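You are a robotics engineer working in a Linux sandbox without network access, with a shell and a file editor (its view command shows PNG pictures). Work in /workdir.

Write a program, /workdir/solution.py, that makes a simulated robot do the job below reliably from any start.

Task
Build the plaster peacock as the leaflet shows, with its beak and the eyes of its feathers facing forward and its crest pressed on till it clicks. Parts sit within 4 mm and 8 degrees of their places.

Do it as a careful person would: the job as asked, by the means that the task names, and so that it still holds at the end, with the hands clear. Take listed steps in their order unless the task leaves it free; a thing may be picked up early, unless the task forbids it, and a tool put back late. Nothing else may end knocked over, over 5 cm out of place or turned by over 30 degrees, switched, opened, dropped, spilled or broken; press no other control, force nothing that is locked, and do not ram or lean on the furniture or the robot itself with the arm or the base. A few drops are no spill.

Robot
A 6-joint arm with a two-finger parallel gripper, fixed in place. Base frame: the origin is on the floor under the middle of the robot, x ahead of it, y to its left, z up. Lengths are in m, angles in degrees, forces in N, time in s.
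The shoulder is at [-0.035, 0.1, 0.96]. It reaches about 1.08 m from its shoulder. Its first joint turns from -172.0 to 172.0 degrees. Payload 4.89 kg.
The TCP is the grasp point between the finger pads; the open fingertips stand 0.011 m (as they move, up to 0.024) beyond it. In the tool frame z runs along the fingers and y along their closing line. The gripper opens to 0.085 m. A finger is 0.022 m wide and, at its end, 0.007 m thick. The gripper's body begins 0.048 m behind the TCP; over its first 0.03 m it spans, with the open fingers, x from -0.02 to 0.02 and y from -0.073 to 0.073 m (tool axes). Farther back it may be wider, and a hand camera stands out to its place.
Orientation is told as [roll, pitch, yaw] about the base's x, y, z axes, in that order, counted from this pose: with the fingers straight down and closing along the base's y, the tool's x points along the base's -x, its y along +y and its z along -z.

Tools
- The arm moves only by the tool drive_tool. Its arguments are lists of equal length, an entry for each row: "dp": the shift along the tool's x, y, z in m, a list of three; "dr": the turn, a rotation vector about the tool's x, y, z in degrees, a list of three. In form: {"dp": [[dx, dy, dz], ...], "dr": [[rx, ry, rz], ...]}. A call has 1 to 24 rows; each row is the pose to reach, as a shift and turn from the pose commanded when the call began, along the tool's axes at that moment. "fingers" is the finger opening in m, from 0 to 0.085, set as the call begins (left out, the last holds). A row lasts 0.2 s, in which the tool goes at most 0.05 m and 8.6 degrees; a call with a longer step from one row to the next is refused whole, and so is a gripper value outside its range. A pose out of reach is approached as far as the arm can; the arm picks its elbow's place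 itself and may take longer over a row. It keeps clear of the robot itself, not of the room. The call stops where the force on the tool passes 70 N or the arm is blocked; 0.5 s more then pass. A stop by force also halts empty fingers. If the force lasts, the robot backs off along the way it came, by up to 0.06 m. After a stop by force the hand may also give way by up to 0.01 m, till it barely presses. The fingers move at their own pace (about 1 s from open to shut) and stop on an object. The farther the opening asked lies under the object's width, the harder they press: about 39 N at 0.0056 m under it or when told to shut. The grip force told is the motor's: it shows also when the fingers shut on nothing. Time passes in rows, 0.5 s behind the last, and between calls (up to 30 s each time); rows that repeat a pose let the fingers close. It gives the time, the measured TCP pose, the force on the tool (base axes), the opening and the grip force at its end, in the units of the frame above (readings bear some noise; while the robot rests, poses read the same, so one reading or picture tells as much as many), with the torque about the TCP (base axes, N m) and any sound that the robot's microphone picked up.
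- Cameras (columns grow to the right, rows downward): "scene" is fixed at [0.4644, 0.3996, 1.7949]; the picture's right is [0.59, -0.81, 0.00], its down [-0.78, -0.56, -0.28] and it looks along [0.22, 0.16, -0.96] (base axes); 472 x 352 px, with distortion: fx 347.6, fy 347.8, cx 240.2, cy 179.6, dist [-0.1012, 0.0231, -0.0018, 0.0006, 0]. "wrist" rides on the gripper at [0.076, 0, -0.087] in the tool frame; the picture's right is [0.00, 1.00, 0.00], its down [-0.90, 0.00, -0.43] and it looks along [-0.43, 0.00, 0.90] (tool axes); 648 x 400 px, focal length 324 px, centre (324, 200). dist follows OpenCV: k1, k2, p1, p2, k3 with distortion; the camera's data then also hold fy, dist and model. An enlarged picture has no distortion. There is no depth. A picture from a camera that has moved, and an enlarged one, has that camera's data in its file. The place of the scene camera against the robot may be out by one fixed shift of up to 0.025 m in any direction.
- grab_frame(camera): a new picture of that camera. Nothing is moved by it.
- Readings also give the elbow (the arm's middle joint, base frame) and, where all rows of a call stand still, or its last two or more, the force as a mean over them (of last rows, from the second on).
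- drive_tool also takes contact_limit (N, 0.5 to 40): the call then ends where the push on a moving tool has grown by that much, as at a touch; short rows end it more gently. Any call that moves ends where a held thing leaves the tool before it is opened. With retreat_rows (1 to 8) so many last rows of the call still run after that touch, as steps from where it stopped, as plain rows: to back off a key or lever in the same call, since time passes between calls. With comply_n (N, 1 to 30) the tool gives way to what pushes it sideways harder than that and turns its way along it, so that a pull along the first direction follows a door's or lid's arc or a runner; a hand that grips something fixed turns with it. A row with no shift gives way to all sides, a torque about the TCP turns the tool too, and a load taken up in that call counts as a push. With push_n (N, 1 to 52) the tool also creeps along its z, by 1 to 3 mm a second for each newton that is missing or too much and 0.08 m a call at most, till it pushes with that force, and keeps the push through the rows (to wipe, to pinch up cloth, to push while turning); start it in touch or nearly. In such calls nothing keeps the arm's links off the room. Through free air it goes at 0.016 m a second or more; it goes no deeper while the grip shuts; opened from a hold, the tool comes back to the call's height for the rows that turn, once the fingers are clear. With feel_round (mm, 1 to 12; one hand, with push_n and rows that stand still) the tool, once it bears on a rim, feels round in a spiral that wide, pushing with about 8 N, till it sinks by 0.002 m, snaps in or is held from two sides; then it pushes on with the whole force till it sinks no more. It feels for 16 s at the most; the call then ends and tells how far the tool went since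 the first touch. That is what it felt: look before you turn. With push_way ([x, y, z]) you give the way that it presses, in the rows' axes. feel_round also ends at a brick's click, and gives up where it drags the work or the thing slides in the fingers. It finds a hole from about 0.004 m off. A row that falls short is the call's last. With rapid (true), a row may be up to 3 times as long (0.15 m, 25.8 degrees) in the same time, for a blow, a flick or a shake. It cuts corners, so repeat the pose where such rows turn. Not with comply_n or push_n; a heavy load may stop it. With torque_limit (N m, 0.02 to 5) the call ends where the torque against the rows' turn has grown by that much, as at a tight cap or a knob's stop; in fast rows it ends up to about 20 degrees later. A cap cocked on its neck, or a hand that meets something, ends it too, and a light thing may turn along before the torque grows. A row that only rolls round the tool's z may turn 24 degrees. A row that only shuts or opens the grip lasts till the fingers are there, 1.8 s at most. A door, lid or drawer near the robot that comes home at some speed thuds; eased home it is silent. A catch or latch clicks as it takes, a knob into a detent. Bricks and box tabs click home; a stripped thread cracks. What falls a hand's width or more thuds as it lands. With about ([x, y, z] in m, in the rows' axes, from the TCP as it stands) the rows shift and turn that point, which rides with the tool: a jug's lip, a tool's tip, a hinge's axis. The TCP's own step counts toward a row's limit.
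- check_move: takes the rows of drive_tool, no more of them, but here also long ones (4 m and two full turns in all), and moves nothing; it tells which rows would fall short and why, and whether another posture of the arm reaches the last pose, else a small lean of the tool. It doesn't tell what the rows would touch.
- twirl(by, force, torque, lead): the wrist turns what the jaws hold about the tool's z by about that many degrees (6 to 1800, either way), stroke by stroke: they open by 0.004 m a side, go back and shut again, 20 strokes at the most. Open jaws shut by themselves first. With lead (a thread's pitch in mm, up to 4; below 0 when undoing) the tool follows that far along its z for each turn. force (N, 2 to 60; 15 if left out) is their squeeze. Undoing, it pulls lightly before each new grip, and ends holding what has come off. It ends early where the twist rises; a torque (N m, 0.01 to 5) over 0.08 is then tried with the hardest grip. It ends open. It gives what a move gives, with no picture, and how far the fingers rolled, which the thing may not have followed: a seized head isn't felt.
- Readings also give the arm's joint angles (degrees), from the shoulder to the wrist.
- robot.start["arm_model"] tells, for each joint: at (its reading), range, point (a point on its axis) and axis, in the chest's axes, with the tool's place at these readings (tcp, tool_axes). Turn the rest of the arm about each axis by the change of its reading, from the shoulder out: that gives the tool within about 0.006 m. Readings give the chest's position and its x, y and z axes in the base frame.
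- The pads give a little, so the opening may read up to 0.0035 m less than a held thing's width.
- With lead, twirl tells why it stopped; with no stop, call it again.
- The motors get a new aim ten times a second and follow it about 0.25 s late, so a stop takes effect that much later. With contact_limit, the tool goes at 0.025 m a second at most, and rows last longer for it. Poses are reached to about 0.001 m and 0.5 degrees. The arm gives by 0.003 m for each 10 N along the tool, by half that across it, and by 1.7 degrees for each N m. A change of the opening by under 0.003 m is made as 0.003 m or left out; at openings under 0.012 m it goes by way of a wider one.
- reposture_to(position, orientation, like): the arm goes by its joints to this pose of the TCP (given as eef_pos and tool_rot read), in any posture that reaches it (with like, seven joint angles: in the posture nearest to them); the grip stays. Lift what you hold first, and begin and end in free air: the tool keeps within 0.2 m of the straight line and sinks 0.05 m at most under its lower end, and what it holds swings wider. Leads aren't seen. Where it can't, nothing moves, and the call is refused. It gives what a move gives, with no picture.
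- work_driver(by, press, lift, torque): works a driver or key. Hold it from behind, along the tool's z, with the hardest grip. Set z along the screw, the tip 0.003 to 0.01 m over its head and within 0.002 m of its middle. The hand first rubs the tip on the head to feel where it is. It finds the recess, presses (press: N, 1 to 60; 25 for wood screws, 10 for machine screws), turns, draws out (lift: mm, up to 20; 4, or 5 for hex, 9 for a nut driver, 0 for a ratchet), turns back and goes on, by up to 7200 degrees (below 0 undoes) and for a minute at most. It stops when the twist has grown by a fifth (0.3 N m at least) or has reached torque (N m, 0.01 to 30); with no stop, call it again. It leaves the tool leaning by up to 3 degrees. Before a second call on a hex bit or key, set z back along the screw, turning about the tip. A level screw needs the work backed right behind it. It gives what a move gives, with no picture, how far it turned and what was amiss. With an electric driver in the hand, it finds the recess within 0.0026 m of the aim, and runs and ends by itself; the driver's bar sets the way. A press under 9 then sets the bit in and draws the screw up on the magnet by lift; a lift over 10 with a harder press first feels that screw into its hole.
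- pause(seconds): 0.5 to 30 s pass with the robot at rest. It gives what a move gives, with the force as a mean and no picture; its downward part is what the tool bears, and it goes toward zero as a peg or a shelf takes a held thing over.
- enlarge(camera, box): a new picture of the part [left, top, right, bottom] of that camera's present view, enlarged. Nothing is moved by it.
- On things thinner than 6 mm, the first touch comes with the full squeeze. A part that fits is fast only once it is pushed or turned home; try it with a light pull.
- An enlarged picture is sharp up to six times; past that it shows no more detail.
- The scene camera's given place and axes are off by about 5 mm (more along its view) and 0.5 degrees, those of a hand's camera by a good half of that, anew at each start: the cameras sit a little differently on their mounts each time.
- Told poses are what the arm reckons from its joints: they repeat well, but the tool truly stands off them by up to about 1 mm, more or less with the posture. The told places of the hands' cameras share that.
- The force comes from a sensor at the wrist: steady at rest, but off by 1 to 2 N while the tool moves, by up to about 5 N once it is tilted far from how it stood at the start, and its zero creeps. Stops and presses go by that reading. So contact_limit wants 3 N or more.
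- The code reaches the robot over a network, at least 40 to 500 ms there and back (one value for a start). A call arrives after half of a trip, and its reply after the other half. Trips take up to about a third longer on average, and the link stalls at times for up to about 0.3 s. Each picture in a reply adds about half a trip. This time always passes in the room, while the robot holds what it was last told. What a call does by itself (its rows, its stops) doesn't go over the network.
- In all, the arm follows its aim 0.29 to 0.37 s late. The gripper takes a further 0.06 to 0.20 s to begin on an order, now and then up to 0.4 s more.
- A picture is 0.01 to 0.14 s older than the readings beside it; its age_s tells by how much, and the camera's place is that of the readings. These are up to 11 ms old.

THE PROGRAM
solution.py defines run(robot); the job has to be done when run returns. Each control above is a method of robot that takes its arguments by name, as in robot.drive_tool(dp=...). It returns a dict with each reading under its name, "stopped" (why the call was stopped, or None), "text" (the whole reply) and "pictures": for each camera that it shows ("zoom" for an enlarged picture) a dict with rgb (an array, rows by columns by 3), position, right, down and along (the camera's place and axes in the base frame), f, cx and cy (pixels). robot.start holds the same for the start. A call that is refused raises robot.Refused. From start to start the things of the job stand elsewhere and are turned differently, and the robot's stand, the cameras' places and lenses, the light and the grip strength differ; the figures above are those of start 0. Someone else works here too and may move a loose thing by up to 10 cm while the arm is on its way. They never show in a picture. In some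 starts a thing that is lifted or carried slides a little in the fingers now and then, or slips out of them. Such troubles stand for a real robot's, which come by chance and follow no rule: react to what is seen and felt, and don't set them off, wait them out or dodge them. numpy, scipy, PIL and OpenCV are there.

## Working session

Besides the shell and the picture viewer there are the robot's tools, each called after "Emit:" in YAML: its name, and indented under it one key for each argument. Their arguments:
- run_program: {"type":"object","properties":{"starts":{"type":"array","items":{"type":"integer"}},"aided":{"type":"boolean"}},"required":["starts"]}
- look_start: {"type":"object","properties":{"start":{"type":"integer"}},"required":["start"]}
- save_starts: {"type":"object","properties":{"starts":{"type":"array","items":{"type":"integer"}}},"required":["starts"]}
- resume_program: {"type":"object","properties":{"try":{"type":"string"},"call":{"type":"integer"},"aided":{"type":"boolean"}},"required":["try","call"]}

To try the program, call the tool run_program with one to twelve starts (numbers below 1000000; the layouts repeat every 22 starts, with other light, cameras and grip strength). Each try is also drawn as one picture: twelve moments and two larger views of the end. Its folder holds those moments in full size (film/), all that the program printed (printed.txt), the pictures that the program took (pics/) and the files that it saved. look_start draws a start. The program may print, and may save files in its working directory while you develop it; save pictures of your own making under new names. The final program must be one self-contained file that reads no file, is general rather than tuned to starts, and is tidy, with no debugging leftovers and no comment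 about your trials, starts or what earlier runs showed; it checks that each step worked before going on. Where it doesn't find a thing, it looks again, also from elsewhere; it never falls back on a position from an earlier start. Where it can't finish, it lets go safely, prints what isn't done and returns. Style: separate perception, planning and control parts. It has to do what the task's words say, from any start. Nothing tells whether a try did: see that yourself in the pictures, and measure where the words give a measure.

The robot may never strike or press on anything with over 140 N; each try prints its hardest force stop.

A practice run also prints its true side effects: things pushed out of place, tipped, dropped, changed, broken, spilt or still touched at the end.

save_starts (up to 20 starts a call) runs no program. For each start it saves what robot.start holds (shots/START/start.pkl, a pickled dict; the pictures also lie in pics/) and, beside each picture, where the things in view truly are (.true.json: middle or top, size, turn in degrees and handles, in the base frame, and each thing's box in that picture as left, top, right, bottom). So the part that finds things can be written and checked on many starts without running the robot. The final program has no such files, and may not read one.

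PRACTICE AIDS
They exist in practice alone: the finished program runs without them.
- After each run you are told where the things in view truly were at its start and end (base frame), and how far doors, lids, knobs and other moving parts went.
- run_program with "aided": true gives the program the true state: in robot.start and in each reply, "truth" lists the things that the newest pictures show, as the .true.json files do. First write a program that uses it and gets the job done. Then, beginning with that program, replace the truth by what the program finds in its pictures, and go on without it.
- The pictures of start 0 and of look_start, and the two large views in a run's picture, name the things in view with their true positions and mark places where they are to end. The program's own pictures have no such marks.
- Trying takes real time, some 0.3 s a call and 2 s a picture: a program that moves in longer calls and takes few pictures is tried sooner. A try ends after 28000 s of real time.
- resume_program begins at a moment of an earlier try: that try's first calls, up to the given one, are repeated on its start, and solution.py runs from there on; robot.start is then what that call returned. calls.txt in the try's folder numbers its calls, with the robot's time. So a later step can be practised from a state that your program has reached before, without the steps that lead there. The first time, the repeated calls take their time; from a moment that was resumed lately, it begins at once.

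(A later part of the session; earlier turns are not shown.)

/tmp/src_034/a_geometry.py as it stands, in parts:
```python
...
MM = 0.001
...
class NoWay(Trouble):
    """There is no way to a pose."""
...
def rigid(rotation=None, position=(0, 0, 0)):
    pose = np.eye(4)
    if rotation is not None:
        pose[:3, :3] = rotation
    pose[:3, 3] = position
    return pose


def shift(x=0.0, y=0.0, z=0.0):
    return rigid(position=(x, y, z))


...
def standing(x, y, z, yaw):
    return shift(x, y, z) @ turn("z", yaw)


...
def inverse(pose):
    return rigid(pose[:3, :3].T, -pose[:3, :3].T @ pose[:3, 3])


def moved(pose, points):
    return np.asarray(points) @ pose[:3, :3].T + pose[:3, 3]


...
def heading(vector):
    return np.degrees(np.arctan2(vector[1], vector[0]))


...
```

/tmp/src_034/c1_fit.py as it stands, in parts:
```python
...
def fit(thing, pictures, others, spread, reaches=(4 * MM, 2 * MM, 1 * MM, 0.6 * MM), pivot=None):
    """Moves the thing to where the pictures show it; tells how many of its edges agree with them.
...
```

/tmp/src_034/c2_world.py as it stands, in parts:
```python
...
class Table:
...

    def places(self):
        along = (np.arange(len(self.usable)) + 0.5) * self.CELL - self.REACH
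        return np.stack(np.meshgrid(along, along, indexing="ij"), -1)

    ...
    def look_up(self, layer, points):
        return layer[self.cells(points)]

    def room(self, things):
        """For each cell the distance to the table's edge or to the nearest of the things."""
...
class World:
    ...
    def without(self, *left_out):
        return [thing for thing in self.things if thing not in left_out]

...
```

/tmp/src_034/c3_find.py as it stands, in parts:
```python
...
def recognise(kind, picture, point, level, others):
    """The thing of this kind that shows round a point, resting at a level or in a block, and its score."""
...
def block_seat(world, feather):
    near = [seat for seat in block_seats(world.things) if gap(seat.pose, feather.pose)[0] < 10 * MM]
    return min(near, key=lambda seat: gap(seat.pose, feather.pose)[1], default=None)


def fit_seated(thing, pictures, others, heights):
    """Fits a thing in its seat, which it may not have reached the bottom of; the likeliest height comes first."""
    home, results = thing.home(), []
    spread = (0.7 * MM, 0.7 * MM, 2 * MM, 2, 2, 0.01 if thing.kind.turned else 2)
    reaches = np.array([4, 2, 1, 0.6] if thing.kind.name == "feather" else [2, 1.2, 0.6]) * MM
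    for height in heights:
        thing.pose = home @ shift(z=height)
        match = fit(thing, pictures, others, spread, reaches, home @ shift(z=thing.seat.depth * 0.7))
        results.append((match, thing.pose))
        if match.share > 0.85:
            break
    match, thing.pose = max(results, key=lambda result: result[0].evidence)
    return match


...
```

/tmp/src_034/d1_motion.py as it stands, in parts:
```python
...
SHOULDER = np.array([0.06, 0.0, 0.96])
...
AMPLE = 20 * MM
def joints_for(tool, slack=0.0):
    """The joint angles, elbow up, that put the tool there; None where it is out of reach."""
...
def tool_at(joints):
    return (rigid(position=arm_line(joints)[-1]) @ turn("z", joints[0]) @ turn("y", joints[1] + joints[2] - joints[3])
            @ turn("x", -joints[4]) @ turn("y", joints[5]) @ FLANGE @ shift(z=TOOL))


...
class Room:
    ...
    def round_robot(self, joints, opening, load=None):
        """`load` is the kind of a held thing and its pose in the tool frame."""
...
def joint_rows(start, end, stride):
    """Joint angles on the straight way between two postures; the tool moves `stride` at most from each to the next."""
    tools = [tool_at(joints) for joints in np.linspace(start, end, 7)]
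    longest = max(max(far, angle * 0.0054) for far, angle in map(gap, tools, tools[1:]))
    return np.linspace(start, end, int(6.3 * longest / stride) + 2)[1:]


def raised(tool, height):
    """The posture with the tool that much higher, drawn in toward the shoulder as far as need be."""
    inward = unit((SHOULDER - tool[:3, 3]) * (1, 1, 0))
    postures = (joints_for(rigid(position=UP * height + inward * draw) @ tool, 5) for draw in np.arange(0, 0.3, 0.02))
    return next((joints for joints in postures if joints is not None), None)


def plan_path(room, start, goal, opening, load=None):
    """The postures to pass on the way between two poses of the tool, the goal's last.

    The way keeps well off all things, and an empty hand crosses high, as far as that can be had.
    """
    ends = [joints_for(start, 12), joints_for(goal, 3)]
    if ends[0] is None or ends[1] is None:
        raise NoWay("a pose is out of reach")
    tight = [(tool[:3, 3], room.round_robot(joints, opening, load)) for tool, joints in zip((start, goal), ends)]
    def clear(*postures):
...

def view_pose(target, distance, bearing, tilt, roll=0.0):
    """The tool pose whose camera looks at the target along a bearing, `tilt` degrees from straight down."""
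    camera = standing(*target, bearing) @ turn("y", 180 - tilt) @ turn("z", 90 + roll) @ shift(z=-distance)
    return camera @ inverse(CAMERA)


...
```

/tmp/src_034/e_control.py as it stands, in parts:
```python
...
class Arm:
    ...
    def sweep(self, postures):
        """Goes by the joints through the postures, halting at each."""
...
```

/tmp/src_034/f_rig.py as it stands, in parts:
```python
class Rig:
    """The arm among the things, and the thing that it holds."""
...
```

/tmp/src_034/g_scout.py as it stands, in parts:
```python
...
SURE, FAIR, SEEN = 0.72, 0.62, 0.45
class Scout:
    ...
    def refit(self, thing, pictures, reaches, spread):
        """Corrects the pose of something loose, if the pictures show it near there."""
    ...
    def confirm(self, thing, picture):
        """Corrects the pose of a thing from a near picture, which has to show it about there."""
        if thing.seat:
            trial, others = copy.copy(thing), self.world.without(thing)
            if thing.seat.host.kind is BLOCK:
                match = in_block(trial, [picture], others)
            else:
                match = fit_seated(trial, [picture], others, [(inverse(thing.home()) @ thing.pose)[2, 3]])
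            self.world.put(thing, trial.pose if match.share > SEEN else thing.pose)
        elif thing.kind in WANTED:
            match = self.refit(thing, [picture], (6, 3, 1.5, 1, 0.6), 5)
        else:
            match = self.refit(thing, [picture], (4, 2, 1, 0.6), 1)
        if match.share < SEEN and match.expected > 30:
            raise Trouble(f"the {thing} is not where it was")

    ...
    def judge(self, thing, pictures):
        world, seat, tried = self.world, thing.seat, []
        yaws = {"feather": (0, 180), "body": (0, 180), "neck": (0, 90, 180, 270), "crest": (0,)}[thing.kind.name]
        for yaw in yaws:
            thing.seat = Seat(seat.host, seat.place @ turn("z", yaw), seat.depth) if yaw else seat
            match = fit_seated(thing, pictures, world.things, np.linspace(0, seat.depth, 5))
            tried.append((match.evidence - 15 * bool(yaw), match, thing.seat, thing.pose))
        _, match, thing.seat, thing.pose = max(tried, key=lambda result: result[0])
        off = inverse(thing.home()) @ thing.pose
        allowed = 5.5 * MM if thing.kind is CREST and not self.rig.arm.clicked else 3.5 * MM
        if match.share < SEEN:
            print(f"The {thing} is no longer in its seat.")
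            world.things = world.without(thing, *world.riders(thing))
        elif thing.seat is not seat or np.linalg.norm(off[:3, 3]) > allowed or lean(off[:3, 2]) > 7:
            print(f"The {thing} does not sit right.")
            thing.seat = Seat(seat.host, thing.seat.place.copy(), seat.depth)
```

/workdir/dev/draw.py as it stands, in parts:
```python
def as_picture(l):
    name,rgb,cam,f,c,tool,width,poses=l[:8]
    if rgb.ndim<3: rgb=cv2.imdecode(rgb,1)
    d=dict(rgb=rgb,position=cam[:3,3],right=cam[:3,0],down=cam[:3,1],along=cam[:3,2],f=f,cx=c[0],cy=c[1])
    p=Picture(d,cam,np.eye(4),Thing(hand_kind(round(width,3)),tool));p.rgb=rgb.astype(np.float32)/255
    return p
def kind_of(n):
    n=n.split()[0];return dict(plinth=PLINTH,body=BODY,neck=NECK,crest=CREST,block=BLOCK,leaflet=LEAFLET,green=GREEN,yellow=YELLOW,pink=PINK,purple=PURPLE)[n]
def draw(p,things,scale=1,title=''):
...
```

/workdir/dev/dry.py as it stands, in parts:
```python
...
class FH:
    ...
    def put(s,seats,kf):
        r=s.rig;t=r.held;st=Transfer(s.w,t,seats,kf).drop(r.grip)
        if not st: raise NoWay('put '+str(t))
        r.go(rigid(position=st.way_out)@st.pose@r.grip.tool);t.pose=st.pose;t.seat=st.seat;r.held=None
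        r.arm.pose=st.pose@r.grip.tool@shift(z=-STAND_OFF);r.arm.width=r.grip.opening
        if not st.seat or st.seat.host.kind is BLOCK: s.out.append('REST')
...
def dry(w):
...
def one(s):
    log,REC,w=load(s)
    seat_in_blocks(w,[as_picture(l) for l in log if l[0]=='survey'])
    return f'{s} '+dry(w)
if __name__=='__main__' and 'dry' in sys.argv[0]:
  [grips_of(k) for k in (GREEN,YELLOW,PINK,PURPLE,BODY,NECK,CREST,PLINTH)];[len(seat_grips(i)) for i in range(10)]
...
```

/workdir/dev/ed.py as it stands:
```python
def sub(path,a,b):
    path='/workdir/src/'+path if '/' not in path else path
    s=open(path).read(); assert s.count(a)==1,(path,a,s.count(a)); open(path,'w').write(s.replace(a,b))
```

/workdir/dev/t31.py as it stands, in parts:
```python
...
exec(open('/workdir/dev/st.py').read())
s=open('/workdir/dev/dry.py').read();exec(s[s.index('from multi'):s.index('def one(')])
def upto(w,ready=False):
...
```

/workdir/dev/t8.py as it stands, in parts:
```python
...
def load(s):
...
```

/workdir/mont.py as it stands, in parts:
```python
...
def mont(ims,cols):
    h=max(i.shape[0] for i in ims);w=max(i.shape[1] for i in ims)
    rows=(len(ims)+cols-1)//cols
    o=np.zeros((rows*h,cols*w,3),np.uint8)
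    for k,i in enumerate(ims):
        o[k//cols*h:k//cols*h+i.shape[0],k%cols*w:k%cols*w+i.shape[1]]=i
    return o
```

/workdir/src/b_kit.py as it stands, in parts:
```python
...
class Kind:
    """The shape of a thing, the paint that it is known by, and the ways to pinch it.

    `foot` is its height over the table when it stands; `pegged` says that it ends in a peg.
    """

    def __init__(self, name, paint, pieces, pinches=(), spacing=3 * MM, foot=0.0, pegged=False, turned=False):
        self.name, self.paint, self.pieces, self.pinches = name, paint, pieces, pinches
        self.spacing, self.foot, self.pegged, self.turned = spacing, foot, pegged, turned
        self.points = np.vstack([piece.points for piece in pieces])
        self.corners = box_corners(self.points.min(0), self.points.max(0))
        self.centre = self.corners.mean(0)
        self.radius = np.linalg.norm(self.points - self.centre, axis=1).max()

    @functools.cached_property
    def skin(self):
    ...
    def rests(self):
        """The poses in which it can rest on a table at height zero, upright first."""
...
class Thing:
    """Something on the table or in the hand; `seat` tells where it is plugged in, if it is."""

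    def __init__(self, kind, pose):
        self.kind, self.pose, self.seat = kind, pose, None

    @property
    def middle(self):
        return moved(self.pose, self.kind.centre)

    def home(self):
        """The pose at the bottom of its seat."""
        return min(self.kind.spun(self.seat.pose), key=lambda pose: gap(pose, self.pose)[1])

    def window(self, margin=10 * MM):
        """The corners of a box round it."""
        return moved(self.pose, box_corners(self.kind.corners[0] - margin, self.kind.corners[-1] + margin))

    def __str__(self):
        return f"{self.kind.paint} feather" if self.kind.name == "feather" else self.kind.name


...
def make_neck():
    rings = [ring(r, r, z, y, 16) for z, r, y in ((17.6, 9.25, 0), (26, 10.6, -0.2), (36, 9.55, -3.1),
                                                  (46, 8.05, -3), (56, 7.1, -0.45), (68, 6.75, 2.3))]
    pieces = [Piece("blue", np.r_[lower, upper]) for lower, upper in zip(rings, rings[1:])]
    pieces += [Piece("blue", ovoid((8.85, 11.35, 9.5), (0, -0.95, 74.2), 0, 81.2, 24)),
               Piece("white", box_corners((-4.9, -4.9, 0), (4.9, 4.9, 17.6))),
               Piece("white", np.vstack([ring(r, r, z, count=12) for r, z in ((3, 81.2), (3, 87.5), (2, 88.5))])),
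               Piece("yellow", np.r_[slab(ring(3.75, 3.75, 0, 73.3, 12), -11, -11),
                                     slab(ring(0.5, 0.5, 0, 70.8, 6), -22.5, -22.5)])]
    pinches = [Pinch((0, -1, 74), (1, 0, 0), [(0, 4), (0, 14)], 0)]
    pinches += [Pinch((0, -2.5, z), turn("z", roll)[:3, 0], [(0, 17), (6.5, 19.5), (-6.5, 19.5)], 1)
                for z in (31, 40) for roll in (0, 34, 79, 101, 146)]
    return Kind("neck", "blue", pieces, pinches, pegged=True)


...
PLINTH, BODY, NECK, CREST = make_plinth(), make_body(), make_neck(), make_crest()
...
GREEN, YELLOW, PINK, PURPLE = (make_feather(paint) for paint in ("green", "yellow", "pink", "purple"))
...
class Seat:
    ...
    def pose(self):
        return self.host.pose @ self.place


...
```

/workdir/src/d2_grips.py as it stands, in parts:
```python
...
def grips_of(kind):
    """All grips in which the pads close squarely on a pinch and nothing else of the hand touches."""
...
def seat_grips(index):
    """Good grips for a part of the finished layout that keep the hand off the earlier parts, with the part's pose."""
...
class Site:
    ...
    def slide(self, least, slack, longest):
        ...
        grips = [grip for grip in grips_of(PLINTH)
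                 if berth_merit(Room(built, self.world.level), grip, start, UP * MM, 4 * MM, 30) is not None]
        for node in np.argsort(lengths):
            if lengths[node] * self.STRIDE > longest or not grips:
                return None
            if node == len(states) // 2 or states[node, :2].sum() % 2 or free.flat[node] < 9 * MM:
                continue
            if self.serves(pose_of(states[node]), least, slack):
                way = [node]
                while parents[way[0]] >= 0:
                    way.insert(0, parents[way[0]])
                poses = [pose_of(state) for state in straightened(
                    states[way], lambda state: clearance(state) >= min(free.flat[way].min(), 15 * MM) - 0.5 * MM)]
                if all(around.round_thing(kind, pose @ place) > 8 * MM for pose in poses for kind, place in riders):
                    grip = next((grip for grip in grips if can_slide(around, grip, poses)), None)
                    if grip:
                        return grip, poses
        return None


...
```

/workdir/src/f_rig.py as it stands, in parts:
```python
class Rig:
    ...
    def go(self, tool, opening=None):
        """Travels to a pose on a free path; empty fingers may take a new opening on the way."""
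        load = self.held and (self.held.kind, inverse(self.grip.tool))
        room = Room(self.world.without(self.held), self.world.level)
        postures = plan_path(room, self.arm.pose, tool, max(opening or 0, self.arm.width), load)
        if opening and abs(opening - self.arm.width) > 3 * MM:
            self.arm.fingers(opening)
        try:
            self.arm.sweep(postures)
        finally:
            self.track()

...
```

```bash
cd /workdir && f(){ awk -v a=$2 -v b=$3 '{c=substr($2,2)+0} c>=a && c<=b' runs/035_start$1/debug.txt | grep -v "feather\|out of reach\|block\|plinth\|SHORT\|missing\|STOCK" | sed 's/  */ /g' | cut -c1-150; echo; }; f 233 605 616; f 233 655 790; f 236 365 490
```

```text
1967 c609 #[219] on_table neck 0.99/140 [-0.3 -0.8 -2.2 0.4 -0. 0.2] TRUE [ 0.4 1.4 -2.7] tilt 91/91.3
1975 c613 close_on neck cost 2.55 tool [-19.9 2.8 31.6 -6.7 -69.8 -9.6] w 21.3/22.6 sq 15
1981 c615 #[220] fit_held neck 0.97/124 [ -2.4 -5.8 1.9 -11.3 2.9 2.1] TRUE [ 1.1 1.8 -3.2] tilt 91/91.4
1981 c615 PUT neck 1
1995 c616 SAYS ['stopped in row 8: the held thing left the tool; the commanded pose is now the measured one']
1995 c616 TROUBLE the arm was held up: stopped in row 8: the held thing left the tool; the commanded pose is now the measured one
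1995 c616 TROUBLE the neck has slipped out of the fingers

2124 c656 #[236] fit_held neck 0.89/132 [ 0.3 0.7 -0.5 0.1 -0. -1.4] TRUE [-0.9 -1.8 -2.5] tilt 92/91.7
2124 c656 PUT neck 1
2159 c661 #[238] fit_held neck 0.87/144 [ 0.4 -5.3 -0. -9.7 -2.5 1.1] TRUE [-2.3 1.1 -3.1] tilt 94/92.4
2176 c664 #[240] fit_held neck 0.91/143 [-0.1 0. -0.1 0. -0.2 0. ] TRUE [-2.4 1. -2.9] tilt 93/91.5
2185 c666 nose set_down 3 touched; short by [ -1.8 -0.6 -10.2 0.1 -0.3 0. ] F [ 0.2 -0.7 0.2]
2189 c668 TAKE neck 1 [818. 246. 748.9]
2196 c671 #[242] on_table neck 0.87/135 [-0.4 0.5 -0.2 0.2 0.1 0.4] TRUE [-0.2 2.1 -2.4] tilt 91/91.5
2206 c675 SAYS ['stopped in row 2: the held thing left the tool; the commanded pose is now the measured one']
2208 c676 close_on neck cost 1.84 tool [ 18.5 2.5 38.6 -71.8 -6.9 -154. ] w 20.0/22.6 sq 18
2218 c678 #[243] fit_held neck 0.17/112 [ 5.6 1.9 -5. 0.5 -8.9 -1.7] TRUE [0.3 3.8 1.3] tilt 91/100.2
2218 c678 TROUBLE the neck is hard to make out in the fingers
2239 c681 SAYS ['stopped in row 4: the held thing left the tool; the commanded pose is now the measured one']
2239 c681 TROUBLE the arm was held up: stopped in row 4: the held thing left the tool; the commanded pose is now the measured one
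2239 c681 TROUBLE the neck has slipped out of the fingers
2242 c682 SAYS ['heard: thud']
2270 c692 #[246, 247] fit_seated body 0.93/108 [ 0.4 -0.1 -0.8 -0.3 -0.5 -0.3] TRUE [0.9 0.5 0.2] tilt 0/0.6
2279 c695 #249 recognise neck 0.94 at [401.3 527.8 749.1] yaw 169 up -0.02
2292 c701 TAKE neck 1 [401.3 527.8 749.1]
2309 c707 #[255] on_table neck 0.95/147 [ 0.2 -0.8 1.4 0.1 0. 0.2] TRUE [ 0.1 -1.4 -1.4] tilt 91/91.4
2317 c711 close_on neck cost 2.17 tool [ 19.5 2.7 35.1 -85.1 -8.2 -147.5] w 21.6/22.6 sq 16
2325 c713 #[256] fit_held neck 0.86/129 [ 0.5 -2.4 -0.5 -6.1 -0.8 2.8] TRUE [-0.3 -1.4 -1.7] tilt 91/91.2
2325 c713 PUT neck 1
2371 c720 #[258] fit_held neck 0.78/118 [-1.3 -0.9 0.9 -2. 1.1 0.1] TRUE [ 0.9 -0.7 -2.7] tilt 3/2.2
2383 c722 nose set_down 3 touched; short by [ 9.2 1.4 -5.8 0. -0.1 0.1] F [ 0.9 -0.4 -0.9]
2389 c724 TAKE neck 1 [394. 588.1 784.4]
2415 c733 #260 recognise neck 0.94 at [405.2 612.1 749. ] yaw 164 up -0.03
2433 c739 #[264] on_table neck 0.99/152 [-0.1 0.1 0.1 0. 0. 0.1] TRUE [ 0.3 -1.2 -0.4] tilt 91/91.5
2441 c743 close_on neck cost 3.00 tool [ 19.6 3.1 28. -110.1 -10.6 -131.2] w 22.9/21.9 sq 18
2448 c745 #[265] fit_held neck 0.97/142 [ 0.3 0.7 1.3 -0.8 1. 1.8] TRUE [-0.4 -1.9 -1.4] tilt 91/90.8
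2448 c745 PUT neck 1
2478 c749 #[268] fit_held neck 0.97/127 [ 0.2 -0.1 -0.1 -0.1 -0.4 0.1] TRUE [-0.9 0.9 -1.9] tilt 92/91.8
2488 c751 nose set_down 3 touched; short by [-2. 0. -8.5 -0.2 -0.2 -0.3] F [ 0.4 -0.6 0.5]
2494 c753 TAKE neck 1 [394. 582. 748.9]
2509 c758 #[270] on_table neck 0.91/158 [ 0.3 -1.2 -2.6 -1.3 -0.3 0.1] TRUE [-0.4 2. 1.1] tilt 91/91.6
2517 c762 close_on neck cost 1.67 tool [16.9 2.2 41.8 -3.8 39.9 10.5] w 21.6/22.6 sq 18
2524 c764 #[271] fit_held neck 0.90/104 [ 1.7 -2.9 -0.8 -5.6 0. 1.1] TRUE [-1.7 1.7 0. ] tilt 91/90.6
2524 c764 PUT neck 1
2548 c768 #[273] fit_held neck 0.81/102 [-0.1 -0.1 0.1 -0.2 0.4 0.1] TRUE [-1. 0. -0.6] tilt 1/0.9
2559 c770 nose set_down 3 touched; short by [-5.3 -0.8 -6.1 0.2 0.1 -0.3] F [1.1 0.1 0.1]
2563 c772 TAKE neck 1 [397. 587.2 784.4]
2577 c778 #[276] on_table neck 0.92/129 [-2.1 -0.6 0. 0.1 -0. 2.8] TRUE [ 2.2 -0.1 -0.4] tilt 0/0.2
2585 c782 close_on neck cost 0.00 tool [ 0. -1. 78. -0. 0. -90.] w 17.7/17.4 sq 19
2592 c784 #[277] fit_held neck 0.88/130 [-0.3 -1.3 1.1 0.2 -0.2 0. ] TRUE [ 2.1 1. -1.5] tilt 0/0.5
2592 c784 PUT neck 1

1149 c368 #[124] on_table neck 0.93/151 [-0.3 -0.6 2.7 -0.1 -0.2 0.1] TRUE [ 1.1 0.3 -0.6] tilt 91/91.1
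1156 c372 close_on neck cost 3.50 tool [ -19.7 2.7 34. -132.1 12.7 110.9] w 22.5/22.6 sq 19
1162 c374 #[125] fit_held neck 0.94/134 [-0.8 -0.4 -0. -1.3 0.5 1. ] TRUE [ 1.9 -0.2 0.1] tilt 91/91.0
1162 c374 PUT neck 1
1186 c378 #[127] fit_held neck 0.90/134 [-0.1 -0.1 -0. -0.2 0.1 0. ] TRUE [ 1.4 -0.2 -0.3] tilt 92/91.5
1194 c380 nose set_down 3 touched; short by [-1.6 0.2 -8.3 0. -0.2 -0. ] F [0. 0. 1.3]
1200 c382 TAKE neck 1 [814. 186. 749.7]
1215 c386 #[129] on_table neck 0.97/144 [ 0.3 -0.1 1.5 -0.6 -0.2 0.1] TRUE [ 0.6 -0.5 -1.6] tilt 91/91.2
1223 c390 close_on neck cost 2.17 tool [-19.5 2.7 35.1 -5.8 -59.8 -10. ] w 22.7/22.6 sq 18
1228 c392 #[130] fit_held neck 0.90/136 [-0.9 0.2 0.4 -0.4 -0.2 0.1] TRUE [ 1.8 -0.7 -1.8] tilt 91/90.9
1228 c392 PUT neck 1
1254 c398 #[132] fit_held neck 0.84/131 [ 0. -1.2 0.7 -2.7 0.7 0.3] TRUE [-0.2 0.1 -2.2] tilt 3/2.8
1266 c400 nose set_down 3 touched; short by [ 7.7 -0.9 -4.9 -0.3 0.2 0. ] F [0.5 2.5 1.4]
1271 c402 TAKE neck 1 [819.2 183. 785.2]
1292 c410 #134 recognise neck 0.94 at [845.8 182.4 749.7] yaw 80 up -0.03
1306 c414 #[136] on_table neck 0.98/156 [ 0.3 -0. -0.3 0.1 -0.2 0.1] TRUE [ 0.6 -0.1 -1.6] tilt 91/91.3
1315 c418 close_on neck cost 3.00 tool [-19.7 2.8 28. -7.7 -79.7 -9.2] w 22.7/22.4 sq 18
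1320 c419 SAYS ['stopped in row 9: the held thing left the tool; the commanded pose is now the measured one']
1320 c419 TROUBLE the neck has slipped out of the fingers
1353 c432 #[139, 140] fit_seated body 0.97/183 [-0.3 -0.1 -1. 0.2 -0.2 0.1] TRUE [-0.4 1.2 -0.4] tilt 0/0.3
1369 c440 #145 recognise neck 0.91 at [824.5 184.6 749.8] yaw 98 up -0.03
1378 c442 TAKE neck 1 [824.5 184.6 749.8]
1402 c447 #[149] on_table neck 0.84/152 [ 0.2 2.4 1.5 -0.1 -0.2 0. ] TRUE [ 1.1 -0.3 -1. ] tilt 91/91.3
1410 c451 close_on neck cost 2.65 tool [-19.9 2.8 31.6 -97.9 9.4 139.9] w 22.7/22.6 sq 18
1417 c453 #[150] fit_held neck 0.85/120 [-0.5 -0.2 -0.1 -0.7 -0.6 0.6] TRUE [ 2.7 -0.6 -1. ] tilt 90/90.4
1417 c453 PUT neck 1
1441 c456 #[152] fit_held neck 0.82/119 [ 0.1 -0.3 -0.4 -0.4 -0.6 -0. ] TRUE [ 2.4 -0.3 0. ] tilt 91/90.6
1453 c458 nose set_down 3 touched; short by [ 3.7 0.1 -8.6 -0. 0.1 -0.1] F [-0.6 -0.8 0.2]
1458 c460 TAKE neck 1 [826. 186. 749.7]
1466 c464 #[154] on_table neck 0.91/160 [-1.3 -3.5 1.9 -7.6 1.6 -0.2] TRUE [ 1.2 -0.1 -0.7] tilt 91/91.6
1473 c468 #[156] on_table neck 0.88/158 [ 0. 0. 0.4 -0.1 -0. 0. ] TRUE [ 1.2 -0.2 -1. ] tilt 91/91.5
1483 c472 close_on neck cost 1.67 tool [-16.9 2.2 41.8 -58. 5.6 159.3] w 22.5/22.6 sq 18
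1490 c474 #[157] fit_held neck 0.89/95 [-0. -0.8 0.5 -1.4 -0.7 -0.7] TRUE [ 2. 0.6 -1.7] tilt 91/91.0
1490 c474 PUT neck 1
1515 c479 #[159] fit_held neck 0.71/95 [ 0.7 0.2 0. -0.1 -1. 0. ] TRUE [ 0.9 -0.4 -2.1] tilt 0/1.0
1525 c481 nose set_down 3 touched; short by [-5.2 0.4 -7.3 0.1 -0. -0.2] F [-0.2 0.4 1.4]
1530 c483 TAKE neck 1 [826. 180. 785.2]
1545 c490 #[161] on_table neck 0.94/130 [ 0.2 -0.7 0.2 -0.3 -0.1 1.6] TRUE [-0.3 0.5 -1.4] tilt 0/0.4
```

```bash
cd /workdir && export OMP_NUM_THREADS=1 && cat > /tmp/e.py <<'E'
exec(open('/workdir/dev/ed.py').read())
sub('c3_find.py','''def fit_seated(thing, pictures, others, heights):
    """Fits a thing in its seat, which it may not have reached the bottom of; the likeliest height comes first."""
    home, results = thing.home(), []
    spread = (0.7 * MM, 0.7 * MM, 2 * MM, 2, 2, 0.01 if thing.kind.turned else 2)
    reaches = np.array([4, 2, 1, 0.6] if thing.kind.name == "feather" else [2, 1.2, 0.6]) * MM
    for height in heights:
        thing.pose = home @ shift(z=height)
        match = fit(thing, pictures, others, spread, reaches, home @ shift(z=thing.seat.depth * 0.7))
''','''def fit_seated(thing, pictures, others, guesses):
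    """Fits a thing in its seat, which it may not have reached the bottom of; the likeliest guess comes first."""
    tilt, results = 0.6 if thing.kind is BODY else 2, []
    spread = (0.7 * MM, 0.7 * MM, 2 * MM, tilt, tilt, 0.01 if thing.kind.turned else 2)
    reaches = np.array([4, 2, 1, 0.6] if thing.kind.name == "feather" else [2, 1.2, 0.6]) * MM
    for thing.pose in guesses:
        match = fit(thing, pictures, others, spread, reaches, thing.pose @ shift(z=thing.seat.depth * 0.7))
''')
sub('c3_find.py','''    for thing.pose in guesses:
''','''    for guess in guesses:
        thing.pose = guess
''')
sub('g_scout.py','''[(inverse(thing.home()) @ thing.pose)[2, 3]])''','''[thing.pose, thing.home()])''')
sub('g_scout.py','''            match = fit_seated(thing, pictures, world.things, np.linspace(0, seat.depth, 5))
''','''            guesses = [thing.home() @ shift(z=height) for height in np.linspace(0, seat.depth, 5)]
            match = fit_seated(thing, pictures, world.things, guesses)
''')
sub('g_scout.py','''            match = self.refit(thing, [picture], (6, 3, 1.5, 1, 0.6), 5)
''','''            point, match = thing.middle, self.refit(thing, [picture], (6, 3, 1.5, 1, 0.6), 5)
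            if match.share < SURE:
                found, score = recognise(thing.kind, picture, point, self.world.level, self.world.without(thing))
                if score > SURE and not block_seat(self.world, found):
                    return self.world.put(thing, found.pose)
''')
sub('b_kit.py','[(0, 17), (6.5, 19.5), (-6.5, 19.5)]','[(0, 15.5), (5, 17.5), (-5, 17.5)]')
E
python /tmp/e.py; cat > /tmp/t.py <<'E'
exec(open('/workdir/dev/load.py').read());exec(open('/workdir/dev/draw.py').read())
ims=[]
for d,i,K in (('235',296,CREST),('235',308,CREST),('233',297,CREST),('233',307,CREST),('233',327,CREST),('245',227,BODY)):
    log=pickle.load(open(f'runs/035_start{d}/log.pkl','rb'));T=[Thing(kind_of(n),p) for n,p in log[i-1][7]];t=[x for x in T if x.kind is K][0];p=as_picture(log[i]);T.remove(t)
    f,sc=recognise(K,p,t.middle,.7395,T);print(d,i,sc,f.middle*1e3,t.middle*1e3,f.pose[2,2]);ims.append(draw(p,[f],1,d))
cv2.imwrite('m0.png',mont(ims,3))
E
python /tmp/t.py; cat > dev/t34.py <<'E'
# heights and table margins of carried loads in dry runs
exec(open('/workdir/dev/dry.py').read().replace("'dry' in sys.argv[0]","0"))
_go=Rig.go;ST=[]
def go(s,tool,opening=None):
    if not s.held: return _go(s,tool,opening)
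    P=[joints_for(s.arm.pose,30)];sw=s.arm.sweep;s.arm.sweep=lambda ps:(P.extend(ps),sw(ps));t0=time.process_time()
    try: _go(s,tool,opening)
    finally: s.arm.sweep=sw
    Q=[tool_at(j)@inverse(s.grip.tool) for a,b in zip(P,P[1:]) for j in joint_rows(a,b,20*MM)];K=s.held.kind
    h=[moved(q,K.points)[:,2].min()-s.world.level for q in Q];E=cv2.distanceTransform(s.world.table.outline.astype(np.uint8),cv2.DIST_L2,5)*4
    e=[s.world.table.look_up(E,moved(q,K.centre)) for q in Q]
    ST.append((K.name,np.array(h)*1e3,np.array(e),time.process_time()-t0))
Rig.go=go
def two(s): ST.clear();return one(s),list(ST)
[grips_of(k) for k in (GREEN,YELLOW,PINK,PURPLE,BODY,NECK,CREST,PLINTH)];[len(seat_grips(i)) for i in range(10)]
with Pool(2) as P: R=P.map(two,range(22))
for r,_ in R:
    if 'FAIL' in r or 'LOOP' in r or 'REST ne' in r: print(r)
for k in ('feather','body','neck','crest'):
    S=[x for _,s in R for x in s if x[0]==k];h=np.concatenate([x[1] for x in S]);e=np.concatenate([x[2] for x in S])
    print(k,len(S),'rows/carry %.0f'%(len(h)/len(S)),'h pct',np.percentile(h,[50,75,90,100]).round(),'>150: %.2f >220: %.2f'%((h>150).mean(),(h>220).mean()),'off table %.3f  <50mm %.3f'%((e==0).mean(),(e<50).mean()),'t max %.1f'%max(x[3] for x in S))
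E
python dev/t34.py
```

```text
235 296 0.4338241196234247 [596.24 463.67 747.88] [592.09 455.09 747.44] 0.12417836259880463
235 308 0.5193908851884312 [591.84 459.51 747.3 ] [591.74 455.8  747.47] 0.12788171513946914
233 297 0.9646867116755858 [872.89 530.34 747.55] [880.09 531.54 748.13] 0.1268221757399193
233 307 0.9603036336485813 [873.16 530.42 747.53] [880.39 530.53 748.13] 0.12682723621574396
233 327 0.973225313180027 [872.83 530.63 747.59] [880.78 531.18 748.11] 0.12698012604395217
245 227 0.36352859135285914 [672.95 287.29 762.23] [662.   286.   764.81] 0.9999999036170701
8 35s gr0.6 gr0.0 REST gr0.3 ye0.0 ye0.2 pi0.0 pi0.0 pu0.1 bo0.1 ne3.5 REST ne1.7 REST ne0.0 cr0.1 views 7
18 46s bo0.0 REST SLIDE176 gr0.0 gr0.0 REST gr0.5 ye0.0 ye0.1 REST ye0.2 pi0.1 pi0.1 pu0.3 REST pu0.1 bo0.1 ne1.1 REST ne0.0 cr0.1 views 6
20 24s SLIDE102 bo0.1 REST gr0.1 gr0.0 REST gr0.5 ye0.0 ye0.2 pi0.0 pi0.1 pu0.1 bo0.1 ne0.4 REST ne0.0 cr0.1 views 8
feather 178 rows/carry 44 h pct [116. 153. 183. 314.] >150: 0.27 >220: 0.04 off table 0.001  <50mm 0.008 t max 0.7
body 31 rows/carry 56 h pct [142. 243. 373. 399.] >150: 0.47 >220: 0.31 off table 0.140  <50mm 0.169 t max 11.0
neck 27 rows/carry 42 h pct [ 85. 158. 202. 291.] >150: 0.26 >220: 0.07 off table 0.000  <50mm 0.017 t max 0.6
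crest 22 rows/carry 43 h pct [151. 193. 234. 292.] >150: 0.51 >220: 0.14 off table 0.000  <50mm 0.000 t max 0.8
```

View /workdir/m0.png

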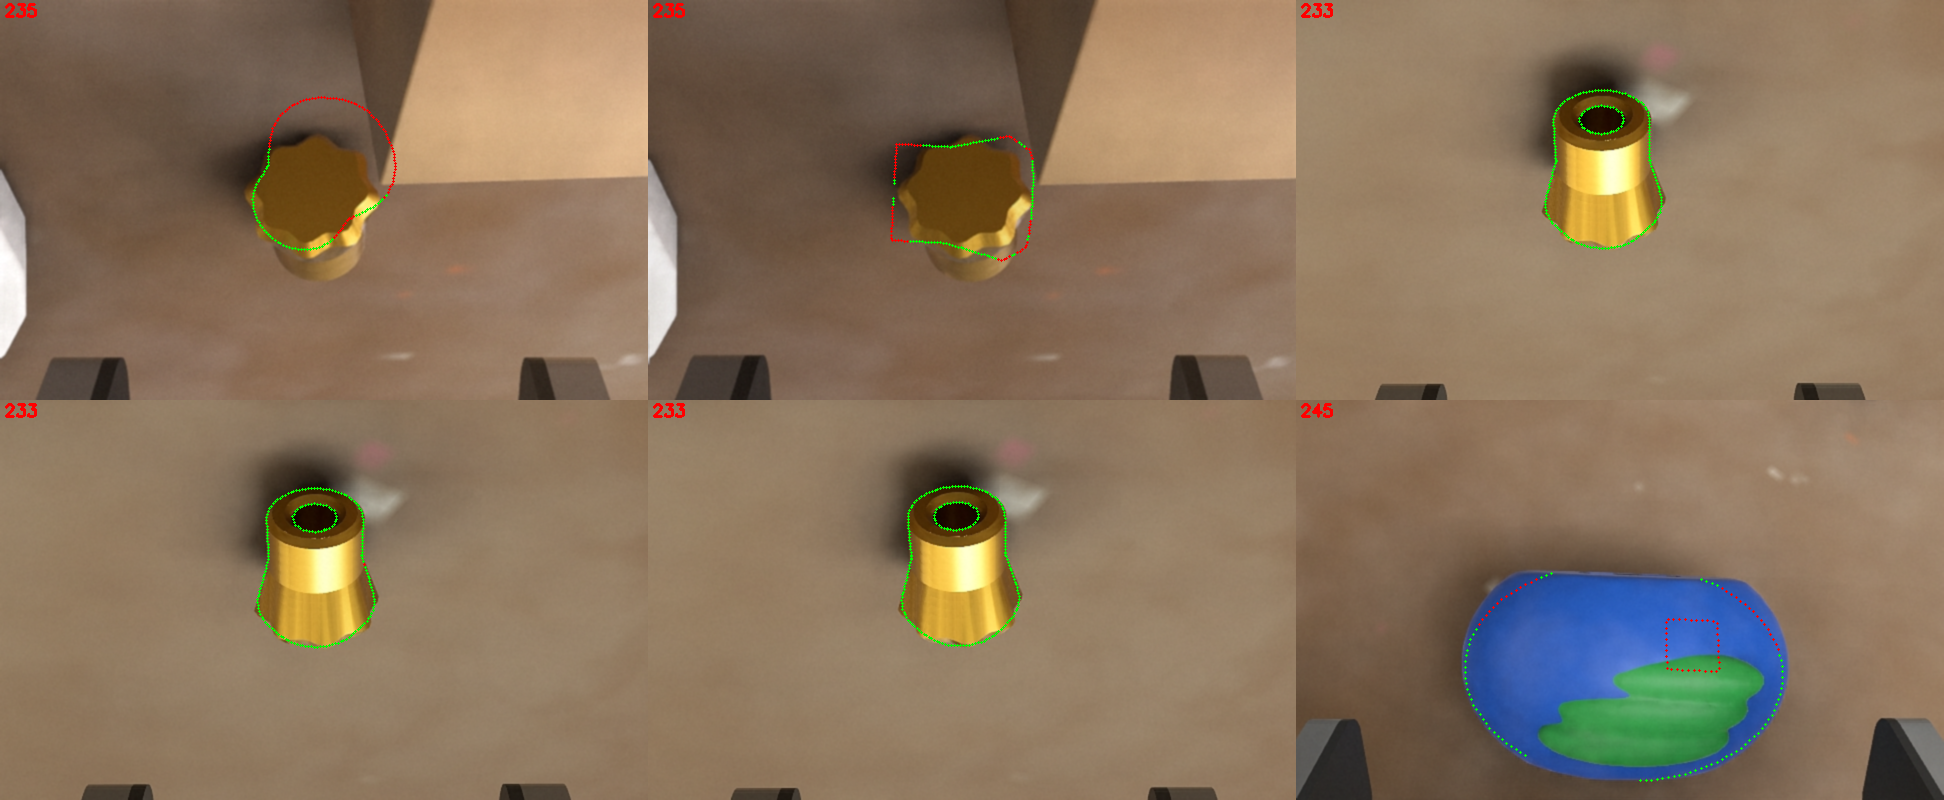

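```bash
cd /workdir && export OMP_NUM_THREADS=1 && cat > /tmp/e.py <<'E'
exec(open('/workdir/dev/ed.py').read())
s=open('/workdir/src/d1_motion.py').read()
a,b=s.index('def plan_path('),s.index('def view_pose(')
s=s[:a]+'''class Path:
    """The way between two poses of the tool.

    It keeps well off all things, as far as that can be had. An empty hand crosses high. A load, given as its kind
    and its pose in the tool frame, stays low and over the table, where it would survive a fall.
    """

    LOW = 0.1

    def __init__(self, room, start, goal, opening, load=None):
        self.room, self.tools, self.opening, self.load = room, (start, goal), opening, load
        self.ends = [joints_for(start, 12), joints_for(goal, 3)]
        if self.ends[0] is None or self.ends[1] is None:
            raise NoWay("a pose is out of reach")
        self.tight = [(tool[:3, 3], room.round_robot(joints, opening, load))
                      for tool, joints in zip(self.tools, self.ends)]
        for self.margin, self.floor in ((AMPLE, 0.0 if load else 0.15), (12 * MM, 0.0), (6 * MM, 0.0)):
            self.postures = self.over_the_top()
            if self.postures:
                return
        raise NoWay("no free path")

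    def clear(self, *postures):
        for joints in (row for a, b in zip(postures, postures[1:]) for row in joint_rows(a, b, 14 * MM)):
            at = tool_at(joints)[:3, 3]
            if at[2] < self.room.level + self.floor and min(math.dist(at[:2], end[:2]) for end, _ in self.tight) > 0.07:
                return False
            need = min(self.margin, *(0.7 * free + self.margin * 5 * math.dist(at, end) for end, free in self.tight))
            if self.room.round_robot(joints, self.opening, self.load) < need - MM:
                return False
        return True

    def escapes(self, tool, end):
        """The ways back and up from an end, with their lengths."""
        for back, height in itertools.product((0, 0.04, 0.09), (0, 0.04, 0.08, 0.13, 0.2, 0.3)):
            way = [raised(tool @ shift(z=-back), up) for up in sorted({0, height})]
            if all(joints is not None for joints in way) and (not back or self.margin < AMPLE) and self.clear(end, *way):
                yield 1.2 * back + height, way

    def over_the_top(self):
        """The postures of a way that rises as far as need be, both ends included; or None."""
        first, last = self.ends
        if self.clear(first, last):
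            return [first, last]
        ways = [sorted(self.escapes(tool, end), key=lambda way: way[0]) for tool, end in zip(self.tools, self.ends)]
        for (_, out), (_, home) in sorted(itertools.product(*ways), key=lambda pair: pair[0][0] + pair[1][0]):
            if self.clear(out[-1], home[-1]):
                return [first, *out, *home[::-1], last]
        for (_, out), (_, home) in itertools.product(ways[0][-2:], ways[1][-2:]):
            above = [np.r_[way[-1][0], -5, 90, 85, 90, way[-1][5]] for way in (out, home)]
            if self.clear(out[-1], *above, home[-1]):
                return [first, *out, *above, *home[::-1], last]
        return None

    def low_postures(self, table):
        """Postures all over the table that hold the load low, with the wrist about as at either end."""
        kind, held = self.load
        spots = table.places()[::20, ::20][table.inside[::20, ::20] > 0.07]
        for tool in self.tools:
            pose = tool @ held
            middle = moved(pose, kind.centre)
            lift = self.room.level + self.LOW - moved(pose, kind.points)[:, 2].min()
            for x, y in [middle[:2], *spots]:
                swing = heading((x, y) - SHOULDER[:2]) - heading(middle - SHOULDER)
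                joints = joints_for(standing(x, y, middle[2] + lift, swing) @ rigid(position=-middle) @ tool)
                if joints is not None and self.room.round_robot(joints, self.opening, self.load) >= self.margin:
                    yield joints

    def hazard(self, joints, table):
        """How bad a fall of the load would be."""
        kind, pose = self.load[0], tool_at(joints) @ self.load[1]
        excess = max(moved(pose, kind.points)[:, 2].min() - self.room.level - self.LOW, 0)
        return 1 + (excess / 0.06) ** 2 + 8 * (table.look_up(table.inside, moved(pose, kind.centre)) < 0.04)

    def keep_low(self, table):
        """Goes round things instead of over them, where that is safer for the load."""
        count, hazards = len(self.postures), [self.hazard(joints, table) for joints in self.postures]
        if max(hazards[1:-1], default=0) < 3:
            return
        nodes = np.array(self.postures + list(self.low_postures(table)))
        hazards = np.array(hazards + [1] * (len(nodes) - count))
        lengths = np.linalg.norm((nodes[:, None] - nodes) * (0.013, 0.01, 0.007, 0.004, 0.004, 0.002), axis=2)
        costs = lengths * (1 + lengths) * (hazards[:, None] + hazards) / 2 + 0.15
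        cleared = set(zip(range(count), range(1, count)))
        for _ in range(300):
            way = traced_back(dijkstra(costs, indices=0, return_predecessors=True)[1], count - 1)
            for link in [link for link in zip(way, way[1:]) if link not in cleared]:
                if not self.clear(*nodes[list(link)]):
                    costs[link] = np.inf
                    break
                cleared.add(link)
            else:
                self.postures = list(nodes[way])
                return


def traced_back(parents, node):
    """The nodes from the root of a tree to one of them."""
    way = [node]
    while parents[way[0]] >= 0:
        way.insert(0, parents[way[0]])
    return way


'''+s[b:]
open('/workdir/src/d1_motion.py','w').write(s)
sub('d2_grips.py','''                way = [node]
                while parents[way[0]] >= 0:
                    way.insert(0, parents[way[0]])
''','''                way = traced_back(parents, node)
''')
sub('f_rig.py','''        postures = plan_path(room, self.arm.pose, tool, max(opening or 0, self.arm.width), load)
''','''        path = Path(room, self.arm.pose, tool, max(opening or 0, self.arm.width), load)
        if load:
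            path.keep_low(self.world.table)
''')
sub('f_rig.py','self.arm.sweep(postures)','self.arm.sweep(path.postures[1:])')
sub('c2_world.py','''    def places(self):''','''    @property
    def inside(self):
        """For each cell the distance to the table's edge."""
        return cv2.distanceTransform(self.outline.astype(np.uint8), cv2.DIST_L2, 3) * self.CELL

    def places(self):''')
sub('b_kit.py','''    `foot` is its height over the table when it stands; `pegged` says that it ends in a peg.
    """

    def __init__(self, name, paint, pieces, pinches=(), spacing=3 * MM, foot=0.0, pegged=False, turned=False):
''','''    `foot` is its height over the table when it stands, `sides` point down when it lies, `pegged` says
    that it ends in a peg, and `turned` that it is the same all round.
    """

    def __init__(self, name, paint, pieces, pinches=(), sides=(), spacing=3 * MM, foot=0.0, pegged=False, turned=False):
''')
E
python /tmp/e.py; grep -n "def heading" -A3 src/a_geometry.py; cat > /tmp/t.py <<'E'
exec(open('/workdir/dev/load.py').read())
np.set_printoptions(precision=3)
for k in (GREEN,BODY,NECK,CREST): print(k.name,[-r[2,:3] for r in k.rests[1:]])
E
python /tmp/t.py; grep -h FALLEN runs/03[45]*/debug.txt | grep -v " 0\.[0-7][0-9] from" | sed 's/.*FALLEN \(.*\) 0\...* from.* at \[.* \([0-9.]*\) *\] yaw.* up \(\[.*\]\) *TRUE.*tilt/\1 \2 \3/; s/green\|yellow\|pink\|purple//; s/  */ /g' | sort | uniq | awk '$2<767' | head -50
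```

```text
94:def heading(vector):
95-    return np.degrees(np.arctan2(vector[1], vector[0]))
96-
97-
feather [array([-0.,  1., -0.]), array([-0.   , -1.   , -0.008]), array([ 0.983, -0.   , -0.181]), array([-0.983, -0.   , -0.181])]
body [array([-0.   ,  0.001,  1.   ]), array([-0.992, -0.11 , -0.057]), array([ 0.992, -0.11 , -0.057])]
neck [array([ 0.98 , -0.195,  0.027]), array([-0.98 , -0.195,  0.027]), array([0.556, 0.831, 0.008]), array([-0.556,  0.831,  0.008])]
crest [array([-0.38 ,  0.917, -0.126]), array([ 0., -0.,  1.])]
 feather 741.6 [0. 1. 0.] 90/89.4
 feather 744.1 [0. 1. 0.] 90/89.9
 feather 744.2 [ 0. -1. 0.] 90/90.0
 feather 744.3 [-0. -1. 0.] 90/89.3
 feather 744.5 [ 0. -1. -0.] 90/90.4
 feather 753.7 [-0.8 0.5 0.2] 81/80.8
 feather 753.7 [-0.8 0.6 0.2] 81/80.6
 feather 754.4 [-0.8 0.5 0.2] 81/80.9
 feather 754.4 [-0.8 0.6 0.2] 81/80.5
 feather 757.2 [-0. 1. -0.2] 103/103.6
 feather 760.3 [ 0. -1. -0.3] 106/105.6
 feather 761.9 [-0. -1. -0.3] 107/106.4
 feather 762.8 [ 1. 0. -0.1] 95/94.6
 feather 765.1 [ 0.1 0.9 -0.3] 110/109.6
 feather 765.2 [ 0.1 0.9 -0.3] 110/109.6
 feather 765.4 [ 0.1 0.9 -0.3] 110/109.6
 feather 765.4 [ 0.1 0.9 -0.3] 110/109.8
 feather 765.5 [ 0.1 0.9 -0.3] 110/109.7
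 feather 765.6 [-0. -1. 0.] 90/89.7
 feather 765.7 [ 0.1 0.9 -0.3] 110/109.7
 feather 765.7 [ 0.1 0.9 -0.3] 110/109.8
 feather 765.8 [ 0.1 0.9 -0.3] 110/109.7
 feather 765.9 [ 0.1 0.9 -0.3] 110/109.6
 feather 765.9 [ 0.1 0.9 -0.3] 110/109.8
 feather 765.9 [-0. 1. -0.] 90/90.3
 feather 766.1 [ 0.1 0.9 -0.3] 110/110.1
 feather 766.2 [ 0.1 0.9 -0.3] 110/109.8
 feather 766.3 [ 0. -1. 0.] 90/89.1
 feather 766.3 [-0. -1. -0.] 90/90.3
 feather 766.5 [ 0. -1. -0.] 90/90.7
 feather 766.7 [-1. -0.1 -0.2] 102/102.5
body 763.2 [-0.9 0. -0.4] 114/113.6
body 763.4 [-0.9 -0. -0.4] 114/114.6
body 763.6 [-0.9 0. -0.4] 114/113.0
neck 749.8 [ 1. 0.1 -0. ] 91/91.2
```

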